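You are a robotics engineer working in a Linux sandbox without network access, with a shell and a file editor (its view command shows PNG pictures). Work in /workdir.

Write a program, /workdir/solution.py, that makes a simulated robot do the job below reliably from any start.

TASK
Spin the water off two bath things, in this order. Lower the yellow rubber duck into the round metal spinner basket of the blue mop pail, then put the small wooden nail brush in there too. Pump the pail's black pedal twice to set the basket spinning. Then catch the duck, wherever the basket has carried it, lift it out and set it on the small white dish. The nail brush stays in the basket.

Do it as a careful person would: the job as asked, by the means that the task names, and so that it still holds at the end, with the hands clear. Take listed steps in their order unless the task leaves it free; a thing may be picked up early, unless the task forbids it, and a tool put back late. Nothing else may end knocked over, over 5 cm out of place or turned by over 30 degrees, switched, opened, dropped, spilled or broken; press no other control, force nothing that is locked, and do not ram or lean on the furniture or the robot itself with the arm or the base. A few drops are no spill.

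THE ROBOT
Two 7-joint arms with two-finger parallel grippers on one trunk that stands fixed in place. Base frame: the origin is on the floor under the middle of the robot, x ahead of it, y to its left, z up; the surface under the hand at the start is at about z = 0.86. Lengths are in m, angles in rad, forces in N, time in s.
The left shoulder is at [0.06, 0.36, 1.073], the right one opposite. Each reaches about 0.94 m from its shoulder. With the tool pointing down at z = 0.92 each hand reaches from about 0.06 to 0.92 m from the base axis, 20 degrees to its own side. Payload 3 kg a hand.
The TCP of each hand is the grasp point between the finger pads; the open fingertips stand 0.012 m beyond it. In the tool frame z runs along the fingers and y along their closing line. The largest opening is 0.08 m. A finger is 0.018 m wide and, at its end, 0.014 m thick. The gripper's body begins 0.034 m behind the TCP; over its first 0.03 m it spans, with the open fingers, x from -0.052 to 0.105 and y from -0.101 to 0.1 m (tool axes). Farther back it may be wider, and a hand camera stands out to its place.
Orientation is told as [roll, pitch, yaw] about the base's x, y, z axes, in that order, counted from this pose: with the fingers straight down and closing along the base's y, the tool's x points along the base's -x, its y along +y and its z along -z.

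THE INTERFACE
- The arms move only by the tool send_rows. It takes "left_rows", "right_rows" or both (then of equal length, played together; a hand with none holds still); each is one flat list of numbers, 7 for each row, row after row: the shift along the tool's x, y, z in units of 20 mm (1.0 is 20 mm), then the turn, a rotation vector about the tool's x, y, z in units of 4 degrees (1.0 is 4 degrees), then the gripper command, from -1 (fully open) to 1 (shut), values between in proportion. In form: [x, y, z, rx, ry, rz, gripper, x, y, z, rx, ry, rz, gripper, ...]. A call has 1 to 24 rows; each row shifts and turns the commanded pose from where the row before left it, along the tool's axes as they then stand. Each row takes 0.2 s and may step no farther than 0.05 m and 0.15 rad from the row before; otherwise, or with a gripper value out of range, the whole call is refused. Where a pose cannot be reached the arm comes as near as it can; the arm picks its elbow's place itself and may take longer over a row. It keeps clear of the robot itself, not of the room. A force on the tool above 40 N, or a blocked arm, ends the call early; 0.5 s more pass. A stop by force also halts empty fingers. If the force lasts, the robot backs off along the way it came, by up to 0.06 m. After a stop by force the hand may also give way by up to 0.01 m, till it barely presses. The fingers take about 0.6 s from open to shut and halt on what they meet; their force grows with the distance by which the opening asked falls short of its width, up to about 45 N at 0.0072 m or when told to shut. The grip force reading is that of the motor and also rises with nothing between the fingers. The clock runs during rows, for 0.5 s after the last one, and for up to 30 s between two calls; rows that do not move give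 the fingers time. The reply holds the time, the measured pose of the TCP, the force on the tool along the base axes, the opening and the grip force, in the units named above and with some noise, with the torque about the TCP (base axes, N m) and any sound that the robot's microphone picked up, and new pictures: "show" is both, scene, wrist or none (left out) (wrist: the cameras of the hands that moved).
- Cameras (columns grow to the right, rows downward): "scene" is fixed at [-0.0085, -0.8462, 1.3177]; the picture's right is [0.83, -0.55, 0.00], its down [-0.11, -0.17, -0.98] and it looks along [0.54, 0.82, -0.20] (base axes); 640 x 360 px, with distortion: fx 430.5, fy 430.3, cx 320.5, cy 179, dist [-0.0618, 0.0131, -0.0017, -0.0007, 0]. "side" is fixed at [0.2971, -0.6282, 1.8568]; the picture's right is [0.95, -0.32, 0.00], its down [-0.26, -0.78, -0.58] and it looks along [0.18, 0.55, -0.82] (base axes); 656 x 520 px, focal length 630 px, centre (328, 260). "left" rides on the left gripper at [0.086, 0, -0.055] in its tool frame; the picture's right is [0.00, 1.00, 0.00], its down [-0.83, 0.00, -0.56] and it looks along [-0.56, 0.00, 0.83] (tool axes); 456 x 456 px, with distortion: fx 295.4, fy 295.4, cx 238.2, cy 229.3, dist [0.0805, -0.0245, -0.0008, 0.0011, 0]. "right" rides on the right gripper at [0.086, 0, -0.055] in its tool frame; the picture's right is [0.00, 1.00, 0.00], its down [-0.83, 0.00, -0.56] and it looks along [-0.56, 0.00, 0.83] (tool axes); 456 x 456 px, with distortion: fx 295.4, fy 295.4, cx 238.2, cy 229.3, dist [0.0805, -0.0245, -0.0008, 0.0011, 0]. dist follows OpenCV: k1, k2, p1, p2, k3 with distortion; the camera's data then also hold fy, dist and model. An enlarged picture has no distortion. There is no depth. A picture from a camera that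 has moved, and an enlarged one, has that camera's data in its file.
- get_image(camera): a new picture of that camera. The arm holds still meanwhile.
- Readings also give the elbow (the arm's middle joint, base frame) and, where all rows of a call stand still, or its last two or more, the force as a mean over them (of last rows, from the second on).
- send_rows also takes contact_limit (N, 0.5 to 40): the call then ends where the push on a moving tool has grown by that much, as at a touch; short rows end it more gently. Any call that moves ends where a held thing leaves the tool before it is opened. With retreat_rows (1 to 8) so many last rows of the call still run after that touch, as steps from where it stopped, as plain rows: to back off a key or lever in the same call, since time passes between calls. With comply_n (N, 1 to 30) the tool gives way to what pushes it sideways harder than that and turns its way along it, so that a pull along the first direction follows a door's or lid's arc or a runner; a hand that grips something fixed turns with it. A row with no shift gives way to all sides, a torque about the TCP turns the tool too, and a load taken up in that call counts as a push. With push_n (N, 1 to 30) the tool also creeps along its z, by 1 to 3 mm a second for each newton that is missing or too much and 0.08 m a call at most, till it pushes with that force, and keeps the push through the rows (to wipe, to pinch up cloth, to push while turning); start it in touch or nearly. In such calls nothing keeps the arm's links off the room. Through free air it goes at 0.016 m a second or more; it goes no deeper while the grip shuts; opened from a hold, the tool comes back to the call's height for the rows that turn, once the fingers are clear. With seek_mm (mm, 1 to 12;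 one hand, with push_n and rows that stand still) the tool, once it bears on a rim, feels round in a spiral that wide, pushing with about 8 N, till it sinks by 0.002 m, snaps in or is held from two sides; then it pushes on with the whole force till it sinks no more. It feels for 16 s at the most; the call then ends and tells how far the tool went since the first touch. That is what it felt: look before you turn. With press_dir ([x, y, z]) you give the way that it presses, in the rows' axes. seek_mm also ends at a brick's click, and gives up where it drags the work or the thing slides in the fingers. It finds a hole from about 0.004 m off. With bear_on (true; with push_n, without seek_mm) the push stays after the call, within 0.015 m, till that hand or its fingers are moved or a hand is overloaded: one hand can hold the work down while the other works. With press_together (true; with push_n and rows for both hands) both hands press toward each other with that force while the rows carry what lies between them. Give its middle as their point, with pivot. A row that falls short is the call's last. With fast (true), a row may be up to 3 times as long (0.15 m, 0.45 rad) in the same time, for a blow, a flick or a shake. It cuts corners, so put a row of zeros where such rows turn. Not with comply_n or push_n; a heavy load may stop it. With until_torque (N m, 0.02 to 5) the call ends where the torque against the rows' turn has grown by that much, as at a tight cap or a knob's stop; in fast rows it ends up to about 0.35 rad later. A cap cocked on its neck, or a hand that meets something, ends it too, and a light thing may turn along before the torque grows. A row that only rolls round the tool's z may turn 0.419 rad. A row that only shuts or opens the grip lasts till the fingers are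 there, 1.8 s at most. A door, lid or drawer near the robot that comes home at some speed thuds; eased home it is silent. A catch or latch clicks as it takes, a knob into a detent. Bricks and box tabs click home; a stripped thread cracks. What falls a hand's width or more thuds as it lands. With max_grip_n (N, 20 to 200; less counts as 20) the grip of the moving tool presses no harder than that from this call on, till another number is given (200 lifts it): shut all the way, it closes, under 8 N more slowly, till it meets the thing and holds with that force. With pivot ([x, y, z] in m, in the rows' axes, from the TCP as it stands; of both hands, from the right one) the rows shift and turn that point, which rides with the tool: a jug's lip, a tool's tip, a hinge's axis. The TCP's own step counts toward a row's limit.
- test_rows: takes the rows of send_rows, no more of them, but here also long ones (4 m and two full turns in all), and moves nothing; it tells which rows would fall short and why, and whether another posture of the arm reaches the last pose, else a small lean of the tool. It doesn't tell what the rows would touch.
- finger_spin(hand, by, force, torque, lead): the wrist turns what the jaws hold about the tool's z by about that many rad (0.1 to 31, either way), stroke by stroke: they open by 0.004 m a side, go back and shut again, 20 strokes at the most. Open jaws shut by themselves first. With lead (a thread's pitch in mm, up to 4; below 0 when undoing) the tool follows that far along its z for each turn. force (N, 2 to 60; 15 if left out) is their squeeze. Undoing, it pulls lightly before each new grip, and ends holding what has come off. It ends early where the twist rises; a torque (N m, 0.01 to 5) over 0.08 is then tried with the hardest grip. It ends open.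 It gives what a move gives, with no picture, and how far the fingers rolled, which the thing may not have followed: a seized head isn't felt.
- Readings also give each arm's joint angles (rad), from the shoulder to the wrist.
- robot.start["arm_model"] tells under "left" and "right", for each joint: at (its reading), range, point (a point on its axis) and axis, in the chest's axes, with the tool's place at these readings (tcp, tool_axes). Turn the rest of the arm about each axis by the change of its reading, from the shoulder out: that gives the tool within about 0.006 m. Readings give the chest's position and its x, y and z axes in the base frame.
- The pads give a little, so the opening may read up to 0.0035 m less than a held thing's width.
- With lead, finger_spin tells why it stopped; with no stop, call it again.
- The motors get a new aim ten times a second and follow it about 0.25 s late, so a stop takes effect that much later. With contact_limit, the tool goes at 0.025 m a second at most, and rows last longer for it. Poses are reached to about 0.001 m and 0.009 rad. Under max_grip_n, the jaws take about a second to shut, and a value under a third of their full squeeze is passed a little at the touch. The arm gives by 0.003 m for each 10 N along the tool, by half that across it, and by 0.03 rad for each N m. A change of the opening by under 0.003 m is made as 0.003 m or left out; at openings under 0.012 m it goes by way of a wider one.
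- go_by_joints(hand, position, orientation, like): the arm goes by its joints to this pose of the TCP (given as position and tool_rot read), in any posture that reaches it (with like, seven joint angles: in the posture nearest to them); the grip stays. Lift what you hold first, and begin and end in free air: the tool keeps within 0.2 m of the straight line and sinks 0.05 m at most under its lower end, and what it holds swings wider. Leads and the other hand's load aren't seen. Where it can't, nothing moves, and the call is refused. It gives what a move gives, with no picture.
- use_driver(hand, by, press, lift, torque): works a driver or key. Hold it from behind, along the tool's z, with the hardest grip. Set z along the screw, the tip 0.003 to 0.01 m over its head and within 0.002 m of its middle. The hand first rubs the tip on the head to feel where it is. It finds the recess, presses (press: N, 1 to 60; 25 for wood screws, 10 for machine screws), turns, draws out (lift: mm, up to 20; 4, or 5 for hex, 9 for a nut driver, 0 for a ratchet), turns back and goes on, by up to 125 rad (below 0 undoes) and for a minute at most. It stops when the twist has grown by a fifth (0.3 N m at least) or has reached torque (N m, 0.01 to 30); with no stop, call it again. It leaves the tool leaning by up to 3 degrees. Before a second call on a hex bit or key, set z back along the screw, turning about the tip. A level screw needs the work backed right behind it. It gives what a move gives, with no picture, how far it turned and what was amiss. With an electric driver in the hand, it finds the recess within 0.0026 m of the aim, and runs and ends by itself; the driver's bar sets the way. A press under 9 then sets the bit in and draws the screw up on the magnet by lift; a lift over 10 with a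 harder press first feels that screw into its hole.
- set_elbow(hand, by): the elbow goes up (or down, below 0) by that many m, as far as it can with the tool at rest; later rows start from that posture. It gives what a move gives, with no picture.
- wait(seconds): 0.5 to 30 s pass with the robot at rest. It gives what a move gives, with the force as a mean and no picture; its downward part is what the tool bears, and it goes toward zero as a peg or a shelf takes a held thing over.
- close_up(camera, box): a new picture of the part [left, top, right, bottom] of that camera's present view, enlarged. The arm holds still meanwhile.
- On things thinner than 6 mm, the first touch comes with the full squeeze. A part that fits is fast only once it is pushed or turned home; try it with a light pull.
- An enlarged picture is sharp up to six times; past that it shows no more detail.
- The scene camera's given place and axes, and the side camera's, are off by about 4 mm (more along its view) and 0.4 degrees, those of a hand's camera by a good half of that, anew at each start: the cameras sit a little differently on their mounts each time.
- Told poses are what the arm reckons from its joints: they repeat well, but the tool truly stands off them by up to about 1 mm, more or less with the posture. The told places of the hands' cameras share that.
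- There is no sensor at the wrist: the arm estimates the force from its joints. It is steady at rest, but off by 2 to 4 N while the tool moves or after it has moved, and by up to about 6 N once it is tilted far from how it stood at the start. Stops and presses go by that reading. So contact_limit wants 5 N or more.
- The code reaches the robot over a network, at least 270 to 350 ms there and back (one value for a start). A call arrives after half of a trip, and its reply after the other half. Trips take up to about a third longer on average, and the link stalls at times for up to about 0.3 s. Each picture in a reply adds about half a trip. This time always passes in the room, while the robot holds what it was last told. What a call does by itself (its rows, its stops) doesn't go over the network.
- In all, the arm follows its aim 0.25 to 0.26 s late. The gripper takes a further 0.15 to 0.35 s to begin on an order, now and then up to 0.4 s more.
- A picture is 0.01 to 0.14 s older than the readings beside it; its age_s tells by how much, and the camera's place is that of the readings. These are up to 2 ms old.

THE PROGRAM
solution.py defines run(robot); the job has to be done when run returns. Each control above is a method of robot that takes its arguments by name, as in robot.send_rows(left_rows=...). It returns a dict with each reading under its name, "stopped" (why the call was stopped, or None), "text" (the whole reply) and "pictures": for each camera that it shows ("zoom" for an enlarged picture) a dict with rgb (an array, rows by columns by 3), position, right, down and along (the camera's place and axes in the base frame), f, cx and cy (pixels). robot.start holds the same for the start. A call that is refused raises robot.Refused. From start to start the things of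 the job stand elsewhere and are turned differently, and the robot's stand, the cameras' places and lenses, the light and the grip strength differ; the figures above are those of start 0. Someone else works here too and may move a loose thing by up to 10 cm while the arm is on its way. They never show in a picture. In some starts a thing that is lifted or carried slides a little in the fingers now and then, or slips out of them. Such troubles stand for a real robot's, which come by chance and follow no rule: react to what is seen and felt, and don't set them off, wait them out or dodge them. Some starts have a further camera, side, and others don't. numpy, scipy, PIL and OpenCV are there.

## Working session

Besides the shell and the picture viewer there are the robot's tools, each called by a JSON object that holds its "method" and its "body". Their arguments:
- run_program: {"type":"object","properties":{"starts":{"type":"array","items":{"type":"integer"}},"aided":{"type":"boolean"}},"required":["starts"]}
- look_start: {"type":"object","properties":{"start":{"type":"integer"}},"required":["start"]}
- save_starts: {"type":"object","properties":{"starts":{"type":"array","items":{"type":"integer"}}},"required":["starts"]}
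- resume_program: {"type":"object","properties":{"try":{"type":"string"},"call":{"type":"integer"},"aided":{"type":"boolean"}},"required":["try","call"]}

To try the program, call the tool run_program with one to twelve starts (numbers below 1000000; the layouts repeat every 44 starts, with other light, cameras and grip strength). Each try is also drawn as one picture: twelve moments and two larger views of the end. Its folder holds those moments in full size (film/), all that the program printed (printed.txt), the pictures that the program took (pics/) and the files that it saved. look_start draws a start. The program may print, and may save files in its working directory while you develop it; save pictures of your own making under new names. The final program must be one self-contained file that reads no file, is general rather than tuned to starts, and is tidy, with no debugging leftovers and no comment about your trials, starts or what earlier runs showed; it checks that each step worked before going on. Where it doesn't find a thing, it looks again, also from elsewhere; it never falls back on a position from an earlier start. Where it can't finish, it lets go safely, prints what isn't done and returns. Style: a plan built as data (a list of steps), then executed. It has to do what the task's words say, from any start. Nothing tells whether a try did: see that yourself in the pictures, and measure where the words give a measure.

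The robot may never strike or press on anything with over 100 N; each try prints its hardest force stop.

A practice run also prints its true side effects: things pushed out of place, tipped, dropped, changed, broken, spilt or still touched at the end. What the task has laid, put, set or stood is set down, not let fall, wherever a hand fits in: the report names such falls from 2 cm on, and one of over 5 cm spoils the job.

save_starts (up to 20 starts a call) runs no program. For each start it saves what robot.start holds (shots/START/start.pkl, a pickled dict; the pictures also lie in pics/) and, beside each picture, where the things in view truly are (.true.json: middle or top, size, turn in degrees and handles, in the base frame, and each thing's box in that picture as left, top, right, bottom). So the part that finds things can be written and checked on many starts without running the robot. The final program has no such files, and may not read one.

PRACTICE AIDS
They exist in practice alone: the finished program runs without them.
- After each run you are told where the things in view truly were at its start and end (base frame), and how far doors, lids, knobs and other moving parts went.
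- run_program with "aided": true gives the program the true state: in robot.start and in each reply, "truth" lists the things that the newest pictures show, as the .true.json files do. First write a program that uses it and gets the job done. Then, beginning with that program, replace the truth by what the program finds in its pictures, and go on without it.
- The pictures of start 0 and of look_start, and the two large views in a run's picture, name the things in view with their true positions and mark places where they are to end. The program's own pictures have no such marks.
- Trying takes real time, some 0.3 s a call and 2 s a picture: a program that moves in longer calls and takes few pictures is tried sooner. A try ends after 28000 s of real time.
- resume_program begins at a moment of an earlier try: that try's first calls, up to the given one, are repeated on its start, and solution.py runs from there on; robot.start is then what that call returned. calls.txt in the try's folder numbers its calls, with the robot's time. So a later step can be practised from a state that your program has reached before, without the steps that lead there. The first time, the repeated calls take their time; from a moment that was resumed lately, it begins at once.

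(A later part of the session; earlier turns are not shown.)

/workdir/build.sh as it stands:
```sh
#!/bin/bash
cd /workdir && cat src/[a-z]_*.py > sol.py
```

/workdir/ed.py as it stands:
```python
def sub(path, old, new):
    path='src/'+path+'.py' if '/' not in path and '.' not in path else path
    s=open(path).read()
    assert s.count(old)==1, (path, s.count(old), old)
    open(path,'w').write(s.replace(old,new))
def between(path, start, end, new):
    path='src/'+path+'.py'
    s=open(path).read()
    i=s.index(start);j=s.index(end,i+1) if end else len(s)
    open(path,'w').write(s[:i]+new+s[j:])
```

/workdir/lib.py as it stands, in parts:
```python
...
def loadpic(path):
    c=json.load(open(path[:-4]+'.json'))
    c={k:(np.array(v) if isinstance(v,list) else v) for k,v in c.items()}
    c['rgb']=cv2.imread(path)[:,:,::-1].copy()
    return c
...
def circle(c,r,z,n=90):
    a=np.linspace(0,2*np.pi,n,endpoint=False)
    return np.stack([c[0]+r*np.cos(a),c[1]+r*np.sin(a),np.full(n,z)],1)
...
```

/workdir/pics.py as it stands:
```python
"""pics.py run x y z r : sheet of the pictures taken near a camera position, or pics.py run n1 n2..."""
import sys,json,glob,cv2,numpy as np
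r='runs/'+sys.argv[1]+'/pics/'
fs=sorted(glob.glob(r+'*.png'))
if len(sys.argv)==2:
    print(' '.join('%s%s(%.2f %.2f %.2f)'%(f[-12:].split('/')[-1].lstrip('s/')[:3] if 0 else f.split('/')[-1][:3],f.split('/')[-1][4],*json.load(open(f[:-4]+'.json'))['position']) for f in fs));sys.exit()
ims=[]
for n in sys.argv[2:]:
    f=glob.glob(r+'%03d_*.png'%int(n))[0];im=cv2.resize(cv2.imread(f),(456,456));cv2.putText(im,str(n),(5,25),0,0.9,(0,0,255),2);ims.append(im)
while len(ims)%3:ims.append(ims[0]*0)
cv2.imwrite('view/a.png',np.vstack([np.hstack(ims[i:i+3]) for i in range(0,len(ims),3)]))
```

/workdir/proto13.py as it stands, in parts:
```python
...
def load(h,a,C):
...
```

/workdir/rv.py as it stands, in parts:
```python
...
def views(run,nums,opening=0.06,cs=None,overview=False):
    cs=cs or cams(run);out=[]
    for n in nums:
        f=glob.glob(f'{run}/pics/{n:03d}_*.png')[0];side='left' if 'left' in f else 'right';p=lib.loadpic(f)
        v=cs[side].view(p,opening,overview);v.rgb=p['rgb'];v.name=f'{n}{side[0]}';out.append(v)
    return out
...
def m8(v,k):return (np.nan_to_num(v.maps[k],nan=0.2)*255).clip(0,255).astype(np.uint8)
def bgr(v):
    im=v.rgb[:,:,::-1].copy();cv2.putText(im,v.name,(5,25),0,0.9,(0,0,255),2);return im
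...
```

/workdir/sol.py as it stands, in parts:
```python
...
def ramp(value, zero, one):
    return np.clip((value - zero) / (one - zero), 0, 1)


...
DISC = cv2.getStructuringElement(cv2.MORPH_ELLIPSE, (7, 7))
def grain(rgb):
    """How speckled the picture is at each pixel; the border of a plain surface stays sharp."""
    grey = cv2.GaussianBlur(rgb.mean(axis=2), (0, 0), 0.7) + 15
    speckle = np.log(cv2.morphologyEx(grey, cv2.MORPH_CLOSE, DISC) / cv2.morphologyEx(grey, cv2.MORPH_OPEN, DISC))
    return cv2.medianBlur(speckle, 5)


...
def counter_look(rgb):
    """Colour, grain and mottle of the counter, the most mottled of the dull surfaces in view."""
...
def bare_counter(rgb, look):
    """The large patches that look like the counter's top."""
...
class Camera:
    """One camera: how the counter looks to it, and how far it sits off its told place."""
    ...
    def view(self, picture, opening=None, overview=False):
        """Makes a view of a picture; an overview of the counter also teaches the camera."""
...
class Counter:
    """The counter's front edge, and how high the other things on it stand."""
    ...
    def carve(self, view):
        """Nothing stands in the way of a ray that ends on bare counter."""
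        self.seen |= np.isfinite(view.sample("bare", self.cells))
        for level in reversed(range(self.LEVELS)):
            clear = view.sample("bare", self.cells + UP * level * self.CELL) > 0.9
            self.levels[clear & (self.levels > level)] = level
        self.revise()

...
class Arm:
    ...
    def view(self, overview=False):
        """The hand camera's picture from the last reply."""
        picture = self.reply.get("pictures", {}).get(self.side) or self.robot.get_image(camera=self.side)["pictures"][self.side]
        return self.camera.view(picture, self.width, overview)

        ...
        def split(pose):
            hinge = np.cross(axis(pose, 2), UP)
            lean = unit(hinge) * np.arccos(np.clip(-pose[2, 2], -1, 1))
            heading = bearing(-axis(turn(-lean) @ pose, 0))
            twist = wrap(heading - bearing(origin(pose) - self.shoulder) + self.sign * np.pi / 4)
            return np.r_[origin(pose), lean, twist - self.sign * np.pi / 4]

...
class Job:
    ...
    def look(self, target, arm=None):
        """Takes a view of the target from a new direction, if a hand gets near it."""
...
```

View /workdir/view/a.png

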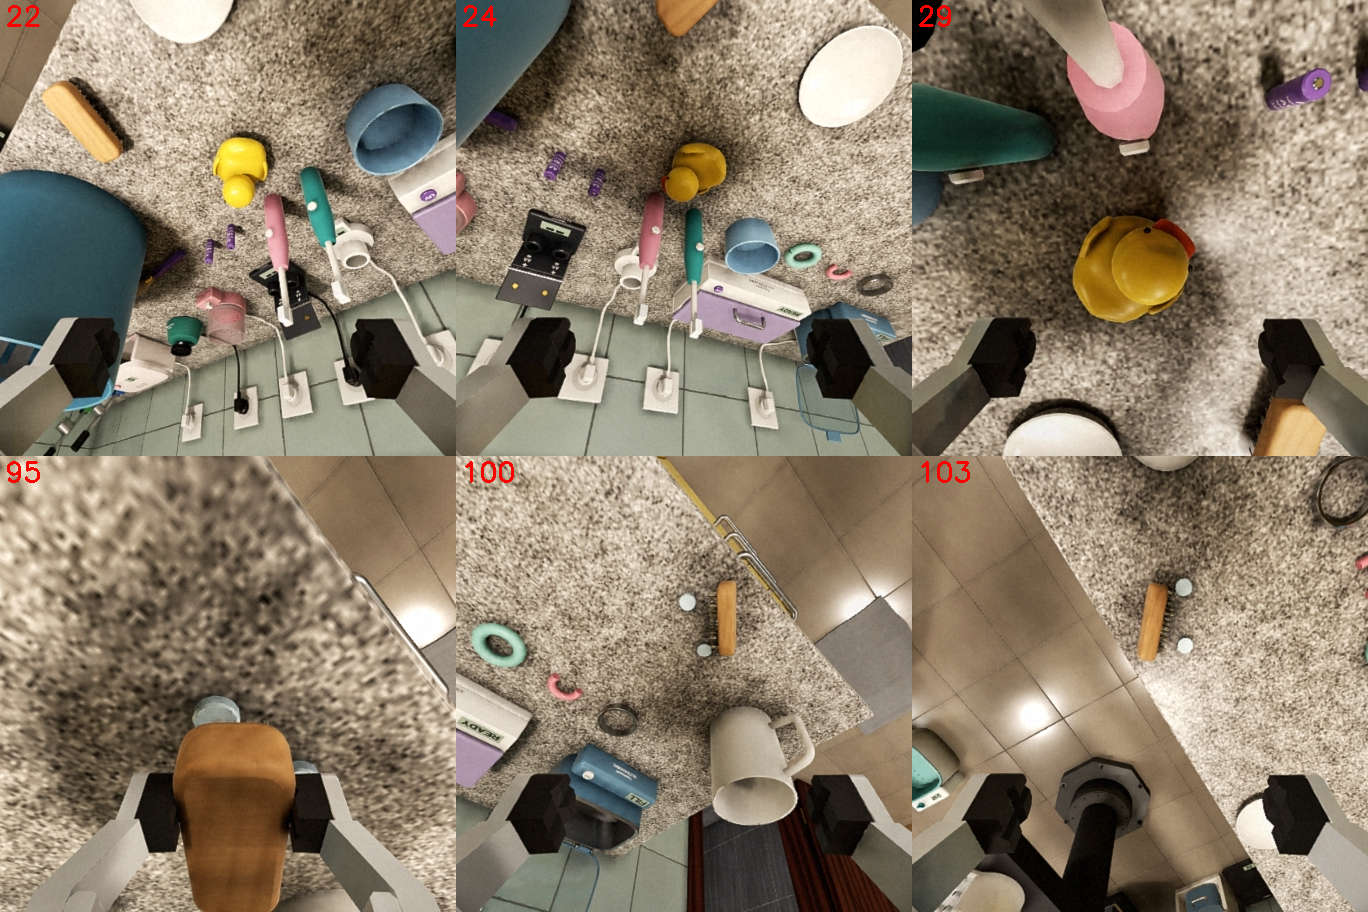

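```bash
cd /workdir && cat src/c_views.py
```

```text
# ---------------------------------------------------------------------------- pictures

DISC = cv2.getStructuringElement(cv2.MORPH_ELLIPSE, (7, 7))


def grain(rgb):
    """How speckled the picture is at each pixel; the border of a plain surface stays sharp."""
    grey = cv2.GaussianBlur(rgb.mean(axis=2), (0, 0), 0.7) + 15
    speckle = np.log(cv2.morphologyEx(grey, cv2.MORPH_CLOSE, DISC) / cv2.morphologyEx(grey, cv2.MORPH_OPEN, DISC))
    return cv2.medianBlur(speckle, 5)


def mottle(rgb):
    """How much the picture varies in every direction around each pixel; lines and edges don't count."""
    grey = np.log(cv2.GaussianBlur(rgb.mean(axis=2), (0, 0), 0.9) + 30)
    return cv2.blur(np.sqrt(np.maximum(cv2.cornerMinEigenVal(grey, 5), 0)), (3, 3))


def counter_look(rgb):
    """Colour, grain and mottle of the counter, the most mottled of the dull surfaces in view."""
    smooth, mottled = cv2.blur(rgb, (9, 9)), mottle(rgb)
    even = cv2.erode(mottled, DISC, iterations=3)
    dull = (smooth.min(axis=2) >= 0.55 * smooth.max(axis=2)) & (smooth.mean(axis=2) > 30)
    chosen = dull & (even >= np.percentile(even[dull], 80))
    return np.median(np.dstack([smooth, grain(rgb), mottled])[chosen], axis=0)


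def bare_counter(rgb, look):
    """The large patches that look like the counter's top."""
    balanced = (cv2.blur(rgb, (7, 7)) + 2) / look[:3]
    alike = (balanced.min(axis=2) > 0.72 * balanced.max(axis=2)) & (balanced.mean(axis=2) > 0.2)
    mask = cv2.medianBlur((alike & (mottle(rgb) > 0.35 * look[4])).astype(np.uint8), 7)
    mask = cv2.erode(cv2.morphologyEx(mask, cv2.MORPH_OPEN, DISC, iterations=2), DISC)
    _, labels, stats, _ = cv2.connectedComponentsWithStats(mask)
    return mask * (stats[labels, cv2.CC_STAT_AREA] > 1500)


def colour_maps(rgb, look):
    """For each colour of the job, how much each pixel has of it, from 0 to 1."""
    def within(quantity, *limits):
        return np.interp(quantity, limits, [0, 1, 1, 0])

    balanced = (cv2.GaussianBlur(rgb, (0, 0), 0.8) + 2) / look[:3].astype(np.float32)
    hue, saturation, value = cv2.split(cv2.cvtColor(balanced, cv2.COLOR_RGB2HSV))
    speckle = grain(rgb) / look[3]
    brightness = np.sqrt(ramp(value, 0.08, 1.8))
    # Ratios of the channels tell wood from yellow in light and shade alike.
    red, warm = np.log(balanced[..., 0] / balanced[..., 1]), np.log(balanced[..., 1] / balanced[..., 2])
    tint = np.degrees(np.arctan2(red, warm))
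    orange = ramp(red, 0.45, 0.75) * ramp(warm, 0.0, 0.3) * ramp(value, 0.1, 0.3)
    yellow = within(tint, -18, -8, 12, 22) * ramp(warm, 0.35, 1.4)
    wood = within(tint, 10, 18, 38, 50) * ramp(red + warm, 0.15, 0.45) * ramp(red, 0.9, 0.6)
    blue = within(hue, 180, 192, 215, 232) * ramp(saturation, 0.15, 0.5) * ramp(value, 0.02, 0.08)
    # The pedal is glossy: it looks dark, or grey and smooth where it mirrors a lamp.
    dark = ramp(cv2.morphologyEx(value, cv2.MORPH_CLOSE, DISC) ** 0.5, 1.1, 0.45)
    black = np.maximum(0.65 * dark, ramp(speckle, 0.6, 0.25) * ramp(value, 2.5, 1.2)) * (1 - blue)
    return {"yellow": np.maximum(yellow, orange) * brightness, "orange": orange, "wood": wood * brightness,
            "blue": blue, "metal": (1 - blue) * ramp(value, 0.1, 0.4),
            "white": ramp(speckle, 0.52, 0.17) * ramp(value, 0.25, 0.8) * ramp(saturation, 0.35, 0.18),
            "black": black,
            "bare": bare_counter(rgb, look)}


class Camera:
    """One camera: how the counter looks to it, and how far it sits off its told place."""

    def __init__(self):
        self.mount = np.eye(4)
        self.looks, self.features, self.matches = [], [], []

    def view(self, picture, opening=None, overview=False):
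        """Makes a view of a picture; an overview of the counter also teaches the camera."""
        rgb = picture["rgb"].astype(np.float32)
        if overview:
            self.looks.append(counter_look(rgb))
        view = View(picture, self, colour_maps(rgb, max(self.looks, key=lambda look: look[4])))
        if opening is not None:
            view.mask_fingers(opening)
            if overview:
                self.match(view, picture["rgb"])
                self.calibrate()
        return view

    def on_counter(self, told, rays, mount):
        poses = told @ mount
        rays = (poses[..., :3, :3] @ rays[..., None])[..., 0]
        return origin(poses) + rays * (COUNTER - origin(poses)[..., 2:]) / np.minimum(rays[:, 2:], -0.2)

    def match(self, view, rgb):
        """Pairs specks of the counter in this view with the same specks in earlier ones."""
        grey, bare = cv2.cvtColor(rgb, cv2.COLOR_RGB2GRAY), (view.maps["bare"] > 0).astype(np.uint8)
        keys, marks = cv2.SIFT_create(contrastThreshold=0.02).detectAndCompute(grey, bare)
        if len(keys) < 20:
            return
        rays = view.rays(np.array([key.pt for key in keys]) - 0.25)
        for told, earlier_rays, earlier_marks in self.features[-6:]:
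            pairs = np.array([(best.queryIdx, best.trainIdx)
                              for best, second in cv2.BFMatcher().knnMatch(marks, earlier_marks, k=2)
                              if best.distance < 0.78 * second.distance], int).reshape(-1, 2)
            here, there = rays[pairs[:, 0]], earlier_rays[pairs[:, 1]]
            spots = [1000 * self.on_counter(*seen, self.mount)[:, :2].copy()
                     for seen in ((view.told, here), (told, there))]
            close = np.flatnonzero(apart(*spots) < 20)
            if len(close) >= 20:
                _, alike = cv2.findHomography(spots[0][close], spots[1][close], cv2.RANSAC, 2.0)
                close = close[alike.ravel() > 0]
            if len(close) >= 20:
                self.matches.append((view.told, here[close], told, there[close]))
        self.features.append((view.told, rays, marks))

    def calibrate(self):
        """Finds the mount that brings paired specks together; the arm itself errs a little too."""
        def mount(error):
            return shift(error[:3] * 0.0025) @ turn(error[3:] * 0.004)

        def residuals(error):
            guess, parts = mount(error), [error]
            for pair in self.matches:
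                misses = self.on_counter(*pair[:2], guess) - self.on_counter(*pair[2:], guess)
                parts.append((misses - 0.9 * misses.mean(axis=0)).ravel() * 1e4 / len(misses) ** 0.5)
            return np.concatenate(parts)

        if self.matches:
            self.mount = mount(least_squares(residuals, np.zeros(6), bounds=(-4, 4)).x)


class View:
    """One picture, as colour maps, and the place it was taken from."""

    def __init__(self, picture, camera, maps):
        self.camera = camera
        self.maps = {name: image.astype(np.float32) for name, image in maps.items()}
        left, _, right = np.linalg.svd(np.c_[picture["right"], picture["down"], picture["along"]])
        self.told = shift(np.asarray(picture["position"]))
        self.told[:3, :3] = left @ right
        self.focus = np.array([picture["f"], picture.get("fy") or picture["f"]])
        self.centre = np.array([picture["cx"], picture["cy"]])
        self.distortion = np.zeros(5) if picture.get("dist") is None else np.asarray(picture["dist"], float)

    @property
    def eye(self):
        return origin(self.told @ self.camera.mount)

    def pixel_size(self, point):
        return length(point - self.eye) / self.focus[0]

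    def rays(self, pixels):
        ideal = cv2.undistortPoints(((pixels - self.centre) / self.focus)[:, None], np.eye(3), self.distortion)
        return np.c_[ideal[:, 0], np.ones(len(pixels))]

    def pixels(self, local):
        """Column and row of points given in the camera's frame; far outside if out of view."""
        depth = np.maximum(local[..., 2], 1e-3)
        x, y = local[..., 0] / depth, local[..., 1] / depth
        k1, k2, p1, p2, k3 = self.distortion
        r2 = x * x + y * y
        gain = np.where(r2 < 1.6, 1 + r2 * (k1 + r2 * (k2 + r2 * k3)), 10)
        return np.stack([x * gain + 2 * p1 * x * y + p2 * (r2 + 2 * x * x),
                         y * gain + 2 * p2 * x * y + p1 * (r2 + 2 * y * y)], axis=-1) * self.focus + self.centre

    def sample(self, colour, points):
        """The colour's map at these points; not a number where the picture doesn't show them."""
        pixels = self.pixels(placed(np.linalg.inv(self.told @ self.camera.mount), points))
        return ndimage.map_coordinates(self.maps[colour], [pixels[..., 1], pixels[..., 0]], order=1, cval=np.nan)

    def mask_fingers(self, opening):
        along = np.array([-np.sin(CAMERA_SLANT), 0, np.cos(CAMERA_SLANT)])
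        mask = np.zeros(self.maps["blue"].shape, np.uint8)
        for side in (-1, 1):
            corners = np.array([[x, side * (opening / 2 + y), z] for x in (-0.011, 0.011)
                                for y, z in ((0, 0.013), (0.017, 0.013), (0, -0.034), (0.032, -0.034))])
            pixels = self.pixels((corners - CAMERA_PLACE) @ np.c_[LEFT, np.cross(along, LEFT), along])
            cv2.fillConvexPoly(mask, cv2.convexHull(pixels.astype(np.int32)), 1)
        mask = cv2.dilate(mask, np.ones((17, 17), np.uint8)) > 0
        for image in self.maps.values():
            image[mask] = np.nan
```

```bash
cd /workdir && cat > t27.py <<'E'
"""replay the clutter map: t27.py run lastpic"""
import sys,glob,json,lib
from rv import *
run='runs/'+sys.argv[1];last=int(sys.argv[2])
cs={};c=Counter()
for side in('left','right'):
    cs[side]=Camera();c.carve(cs[side].view(lib.loadpic(f'{run}/pics/000_{side}.png'),0.08,True))
vs=[]
for f in sorted(glob.glob(run+'/pics/*.png')):
    n=int(f.split('/')[-1][:3])
    if 0<n<=last and json.load(open(f[:-4]+'.json'))['position'][2]>1.17:
        v=views(run,[n],0.08,cs,True)[0];c.carve(v);vs.append(v)
im=cv2.applyColorMap((c.levels*28).astype(np.uint8),cv2.COLORMAP_JET);im[~c.seen]//=3
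im=cv2.resize(im[::-1,::-1],None,fx=6,fy=6,interpolation=cv2.INTER_NEAREST)
def px(p):return int((230-(p[1]+1.15)/0.01-0.5)*6),int((135-(p[0]+0.1)/0.01-0.5)*6)
for p in eval(sys.argv[3]) if len(sys.argv)>3 else []:cv2.circle(im,px(p),8,(255,255,255),1)
ims=[]
for v in vs[-2:]:ims+=[bgr(v),np.dstack([m8(v,'bare')]*3)]
top=np.hstack([cv2.resize(i,(345,345)) for i in ims])
cv2.imwrite('view/a.png',np.vstack([im[:im.shape[0]*3//4] if len(sys.argv)<5 else im,top]))
E
python3 t27.py 025_start23 24 "[(0.975,0.25),(0.975,0.32),(0.97,0.16),(0.883,0.268),(0.73,0.69)]"
```

```text
(no output)
```

View /workdir/view/a.png

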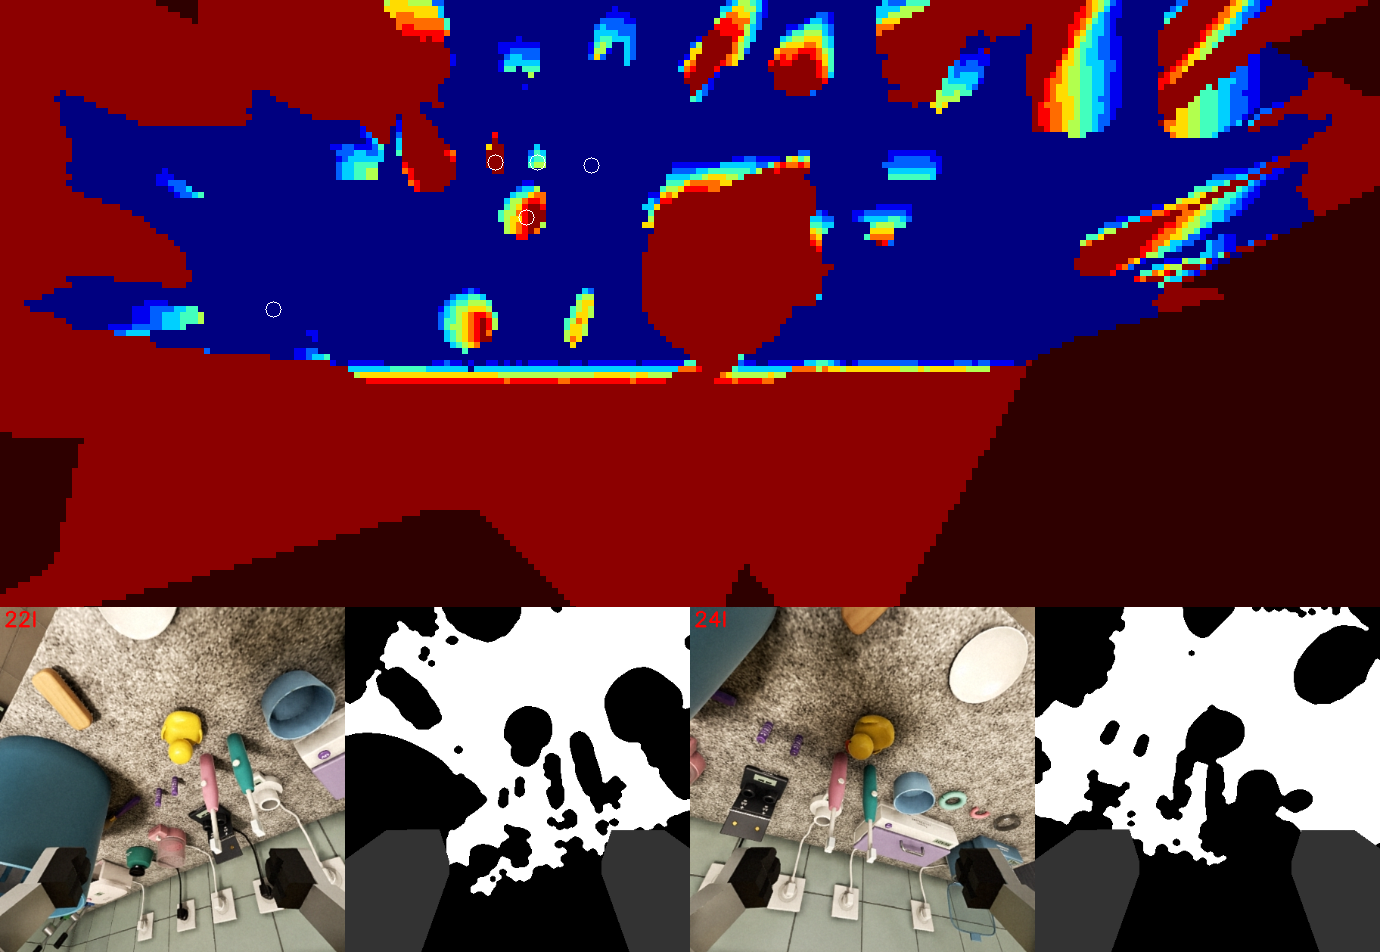

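```bash
cd /workdir && cat > t28.py <<'E'
import sys,glob,lib
from sol import *
def strict(rgb,look):
    balanced=(cv2.GaussianBlur(rgb,(0,0),1.3)+4)/(look[:3]+4)
    hue=balanced.min(axis=2)/balanced.max(axis=2)
    return hue,grain(rgb)/look[3]
ims=[]
for run,n in (('025_start23',22),('025_start23',100),('025_start23',0),('025_start29',None),('023_start6',None)):
    fs=sorted(glob.glob(f'runs/{run}/pics/*_left.png'))
    f=glob.glob(f'runs/{run}/pics/{n:03d}_left.png')[0] if n is not None else fs[4]
    looks=[counter_look(lib.loadpic(g)['rgb'].astype(np.float32)) for g in fs[:6]];look=max(looks,key=lambda l:l[4])
    rgb=lib.loadpic(f)['rgb'].astype(np.float32);h,g=strict(rgb,look)
    col=lambda a,lo,hi:cv2.applyColorMap((ramp(a,lo,hi)*255).astype(np.uint8),cv2.COLORMAP_JET)
    ims.append(np.hstack([cv2.resize(i,(330,330),interpolation=cv2.INTER_AREA) for i in (rgb[:,:,::-1].astype(np.uint8),col(h,0.6,1),col(g,0,1),np.dstack([bare_counter(rgb,look).astype(np.uint8)*255]*3))]))
cv2.imwrite('view/a.png',np.vstack(ims))
E
python3 t28.py
```

```text
Traceback (most recent call last):
  File "/workdir/t28.py", line 10, in <module>
    f=glob.glob(f'runs/{run}/pics/{n:03d}_left.png')[0] if n is not None else fs[4]
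                                                                              ~~^^^
IndexError: list index out of range
```

View /workdir/view/a.png

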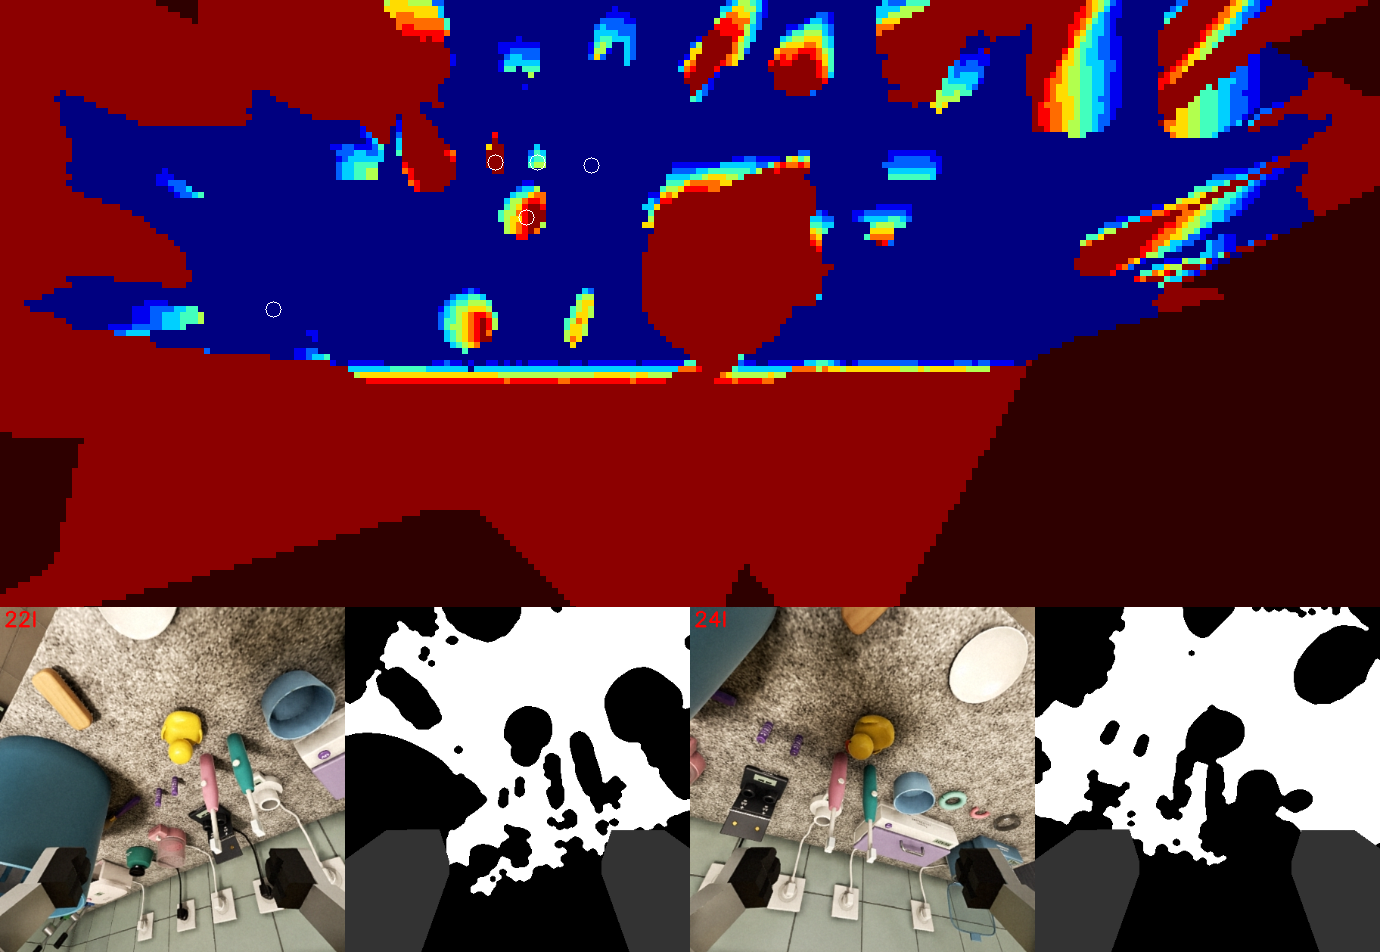

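```bash
cd /workdir && sed -i "s/,('023_start6',None)//" t28.py && python3 t28.py
```

```text
(no output)
```

View /workdir/view/a.png

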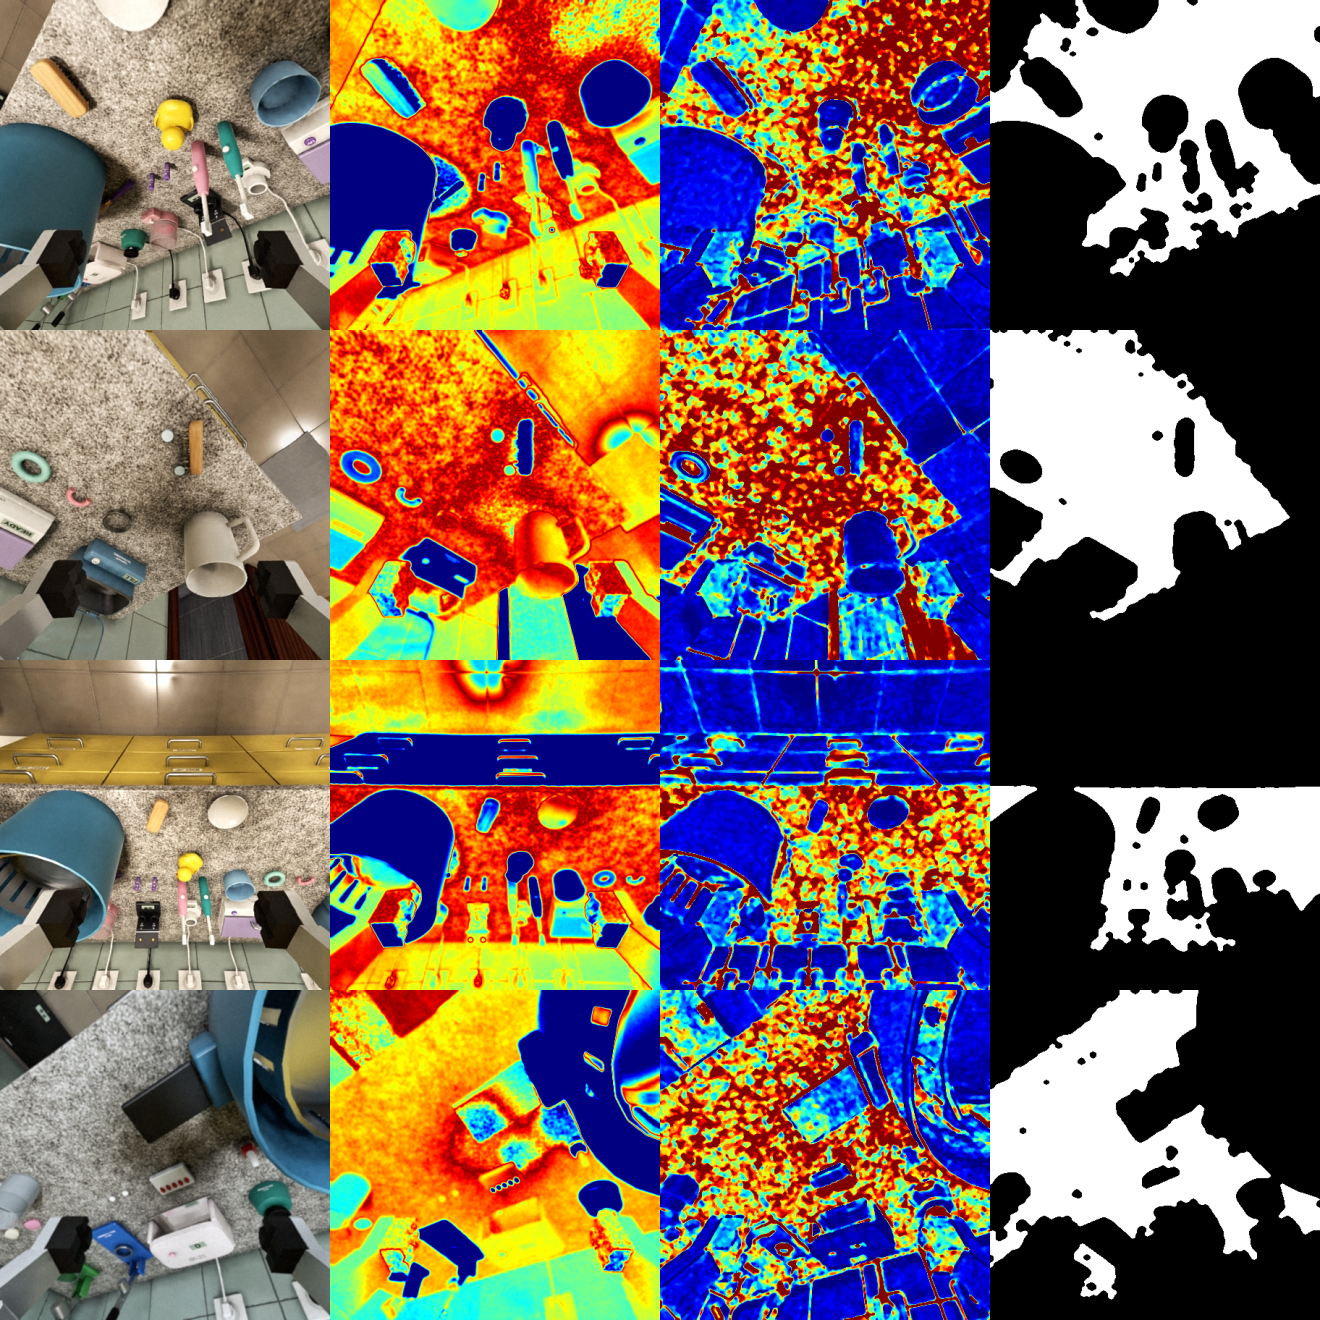

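```bash
cd /workdir && python3 - <<'E'
from ed import *
sub('c_views','''    mask = cv2.erode(cv2.morphologyEx(mask, cv2.MORPH_OPEN, DISC, iterations=2), DISC)
''','''    plain = ndimage.binary_opening(grain(rgb) < 0.25 * look[3])
    mask[ndimage.binary_dilation(plain, iterations=3)] = 0
    mask = cv2.erode(cv2.morphologyEx(mask, cv2.MORPH_OPEN, DISC, iterations=2), DISC)
''')
E
./build.sh; python3 t27.py 025_start23 24 "[(0.975,0.25),(0.975,0.32),(0.97,0.16),(0.883,0.268),(0.73,0.69)]"; cp view/a.png view/b.png; python3 pics.py 025_start29 | cut -c1-900;  python3 t27.py 025_start29 112 "[(0.776,0.257),(0.622,0.41)]" full; python3 -c "
import cv2,numpy as np
a=cv2.imread('view/a.png');b=cv2.imread('view/b.png')
cv2.imwrite('view/a.png',np.vstack([b[:400],b[-345:],a[:600]]))"
```

```text
000l(0.37 0.48 1.39) 000r(0.25 0.03 1.44) 000s(0.63 -0.45 1.44) 000s(0.73 -0.03 1.90) 003l(0.54 0.43 1.25) 004l(0.64 0.48 1.25) 006l(0.84 0.32 1.25) 009l(0.66 0.23 1.24) 010l(0.14 0.75 1.25) 012l(0.02 0.81 1.25) 013l(0.11 0.72 1.25) 015l(0.22 0.82 1.25) 016l(0.52 0.60 1.25) 018l(0.37 0.60 1.25) 023l(0.39 0.60 1.03) 025l(0.40 0.59 0.96) 028l(0.39 0.60 0.98) 029l(0.34 0.71 1.00) 033l(0.34 0.70 0.98) 040l(0.32 0.70 1.25) 041l(0.46 0.74 1.25) 045l(0.49 0.70 1.04) 047l(0.50 0.70 0.97) 050l(0.50 0.70 1.00) 052l(0.69 0.42 1.24) 056l(0.68 0.42 1.11) 063l(0.70 0.41 1.25) 064l(0.62 0.49 1.25) 065l(0.12 0.77 1.25) 067l(0.27 0.80 1.25) 072l(0.20 0.67 1.04) 074l(0.20 0.67 0.97) 076l(0.20 0.67 0.99) 081l(0.33 0.70 1.25) 082l(0.41 0.69 1.25) 086l(0.30 0.60 1.03) 088l(0.31 0.59 0.96) 090l(0.31 0.59 0.98) 093l(0.61 0.47 1.22) 096l(0.62 0.46 1.08) 102l(0.58 0.47 1.25) 103l(0.69 0.45 1.25) 105l(0.86 0.29 1
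```

View /workdir/view/a.png

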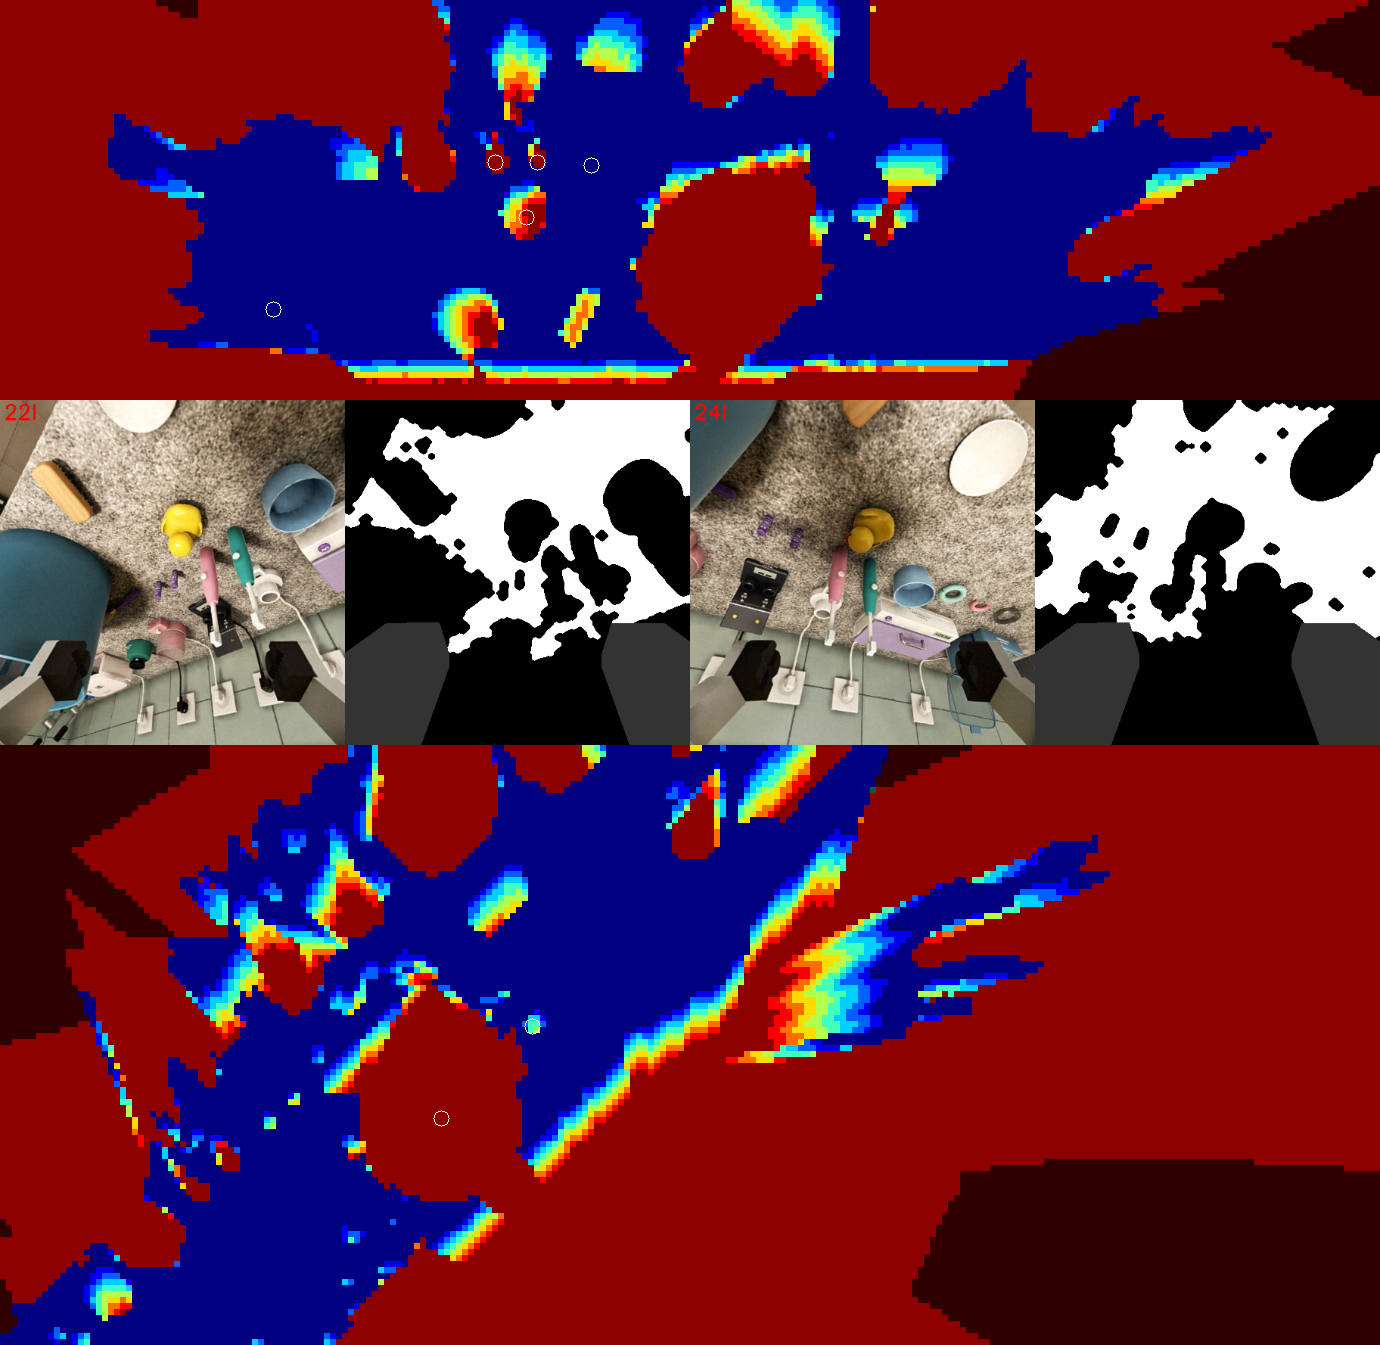

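```bash
cd /workdir && grep "pedal" o.txt | awk '{print $1,$3,$4,$5,$6,$7,$8}' | tr '\n' ';'; echo; sed -n '/#44 /,/#58 MOVE/p' runs/025_start23/printed.txt | grep -v "mount\|look\|search" | cut -c1-210
```

```text
0 r c 1.4 lean0.30 sp0.42 tw;1 r c 1.4 lean0.30 sp0.42 tw;2 r c 1.0 lean0.30 sp0.40 tw;3 r c 1.0 lean0.30 sp0.60 tw;4 r c 1.0 lean0.30 sp0.54 tw;5 r c 1.0 lean0.30 sp0.59 tw;6 r c 1.0 lean0.30 sp0.61 tw;7 r c 1.2 lean0.30 sp0.38 tw;8 r c 1.0 lean0.30 sp0.59 tw;9 r c 1.0 lean0.30 sp0.60 tw;10 r c 1.4 lean0.30 sp0.42 tw;11 r c 1.0 lean0.30 sp0.59 tw;12 r c 1.0 lean0.30 sp0.54 tw;13 r c 1.0 lean0.30 sp0.44 tw;14 r c 1.2 lean0.30 sp0.38 tw;15 r c 1.0 lean0.30 sp0.59 tw;16 r c 2.3 lean0.30 sp0.34 tw;17 l c 2.3 lean0.30 sp0.70 tw-2.4;18 r c 2.3 lean0.45 sp0.42 tw;19 r c 1.1 lean0.30 sp0.51 tw;20 r c 1.0 lean0.30 sp0.54 tw;21 r c 2.3 lean0.30 sp0.34 tw;22 r c 1.2 lean0.30 sp0.38 tw;23 r c 1.0 lean0.30 sp0.64 tw;24 r c 1.2 lean0.30 sp0.38 tw;25 r c 1.3 lean0.30 sp0.43 tw;26 r c 1.0 lean0.30 sp0.54 tw;27 r c 1.2 lean0.30 sp0.38 tw;28 r c 1.4 lean0.30 sp0.42 tw;29 l c 4.2 lean0.15 sp0.70 tw-2.4;30 r c 1.0 lean0.30 sp0.55 tw;31 r c 1.0 lean0.30 sp0.59 tw;32 r c 1.0 lean0.30 sp0.55 tw;33 r c 1.2 lean0.30 sp0.38 tw;34 r c 1.0 lean0.30 sp0.55 tw;35 r c 1.2 lean0.30 sp0.38 tw;36 r c 1.0 lean0.30 sp0.46 tw;37 r c 1.0 lean0.30 sp0.40 tw;38 r c 1.2 lean0.30 sp0.38 tw;39 r c 1.0 lean0.30 sp0.55 tw;40 r c 2.4 lean0.45 sp0.45 tw;41 r c 1.0 lean0.30 sp0.55 tw;42 r c 1.0 lean0.30 sp0.60 tw;43 r c 1.0 lean0.30 sp0.59 tw;
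 176.7 #44  in hand 0.46 duck (0.762 0.589 0.891) yaw -30 up 1.00 ERR 2.6 -0.5 5.9 yaw 2 tilt 0 held [-0.015  -0.0141  0.0492]
 176.7 #44  setting left c5.1 (0.754 -0.026 1.036) head 150 lean 0.15 span 0.69 tw -2.4 op 0.062 aside False thing [-0.023  0.042  0.125]
 176.7 #44  haul 9:d0.16,r0.34,z0.96 18:d0.12,r0.02,z1.19 0.0s
 180.1 #45   swivel -22 left [-0.311, 0.714, 0.527, 1.456, -0.41, 0.932, -2.941] [0.9, 0.2, -0.8]
 184.7 #46  in hand 0.29 duck (0.785 -0.032 1.141) yaw -75 up 0.95 ERR 2.0 2.0 13.9 yaw -10 tilt 32 held [-0.0043 -0.0136  0.0496]
 184.7 #46  track 0.82 pail (0.780 -0.051 0.861) yaw 0 up 1.00 ERR -0.4 -1.1
 184.7 #46  setting left c6.2 (0.754 -0.026 1.036) head 150 lean 0.15 span 0.69 tw -2.4 op 0.058 aside False thing [-0.014  0.037  0.126]
 184.7 #46  haul 4:d0.12,r0.02,z1.19 0.0s
 188.2 #48   TEXT left hand out of reach, approached as far as the arm can: row 1
 194.7 #49   swivel -23 left [0.269, 0.846, 0.452, 0.935, -0.356, 1.265, -3.025] [0.6, 0.1, -0.1]
 194.7 #49  lower to 0.020 left -0.0002
 196.6 #50   STOP stopped in row 1 (left hand): the force on the tool changed by as much as was asked; the commanded pose now li
 196.6 #50   off left [-0.3 -1.5 10.3] 0.005 span 0.693 tw -2.37 [0.262, 0.841, 0.452, 0.974, -0.36, 1.241, -3.019] [0.6, 0.8, 0.4]
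 196.6 #50   swivel -22 left [0.262, 0.841, 0.452, 0.974, -0.36, 1.241, -3.019] [0.6, 0.8, 0.4]
 196.6 #50  lower to -0.001 left 0.0103
 198.6 #51  fingers (0.0578,) 0.058 0.1
 200.5 #52   swivel -24 left [0.304, 0.885, 0.45, 0.784, -0.353, 1.377, -3.044] [1.0, -0.1, 0.9]
 211.0 #56 NOTE pail (0.780 -0.053 0.860) yaw 0 up 1.00 ERR -0.4 -2.5 score 0.83 edge 0 0.140
 211.0 #56 NOTE duck (0.767 -0.021 0.978) yaw -62 up 1.00 ERR -1.2 -3.1 -0.5 yaw 5 tilt 0 score 0.25 edge 0 0.140
done: lower the duck into the basket
 220.3 #58 NOTE brush (0.714 0.177 0.877) yaw -21 up 1.00 ERR 1.5 -2.3 0.0 yaw -0 tilt 0 score 0.70 edge 0 0.140
 220.3 #58   transfer ('brush', 'pail')  13.7 left c0.6 (0.690 0.186 0.893) head 159 lean 0.45 span 0.49 tw -2.5 op 0.058 > left c13.1 (0.783 -0.080 1.043) head 150 lean 0.45 span 0.69 tw -2.3 op 0.054
 220.3 #58   transfer ('brush', 'pail') True 3.2 left c0.0 (0.690 0.186 0.893) head -21 lean 0.00 span 0.57 tw 0.7 op 0.058 > left c3.1 (0.722 0.692 0.893) head 45 lean 0.00 span 0.65 tw 1.1 op 0.054
 220.3 #58   transfer ('brush', 'pail')  8.1 left c0.9 (0.717 0.687 0.893) head 30 lean 0.00 span 0.65 tw 0.8 op 0.064 > left c7.1 (0.798 -0.089 1.043) head 150 lean 0.45 span 0.70 tw -2.3 op 0.054
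 220.3 #58 MOVE ('brush', 'pail') left c0.0 (0.690 0.186 0.893) head -21 lean 0.00 span 0.57 tw 0.7 op 0.058 aside True held [-0.025  0.     0.016] 2.6s
```

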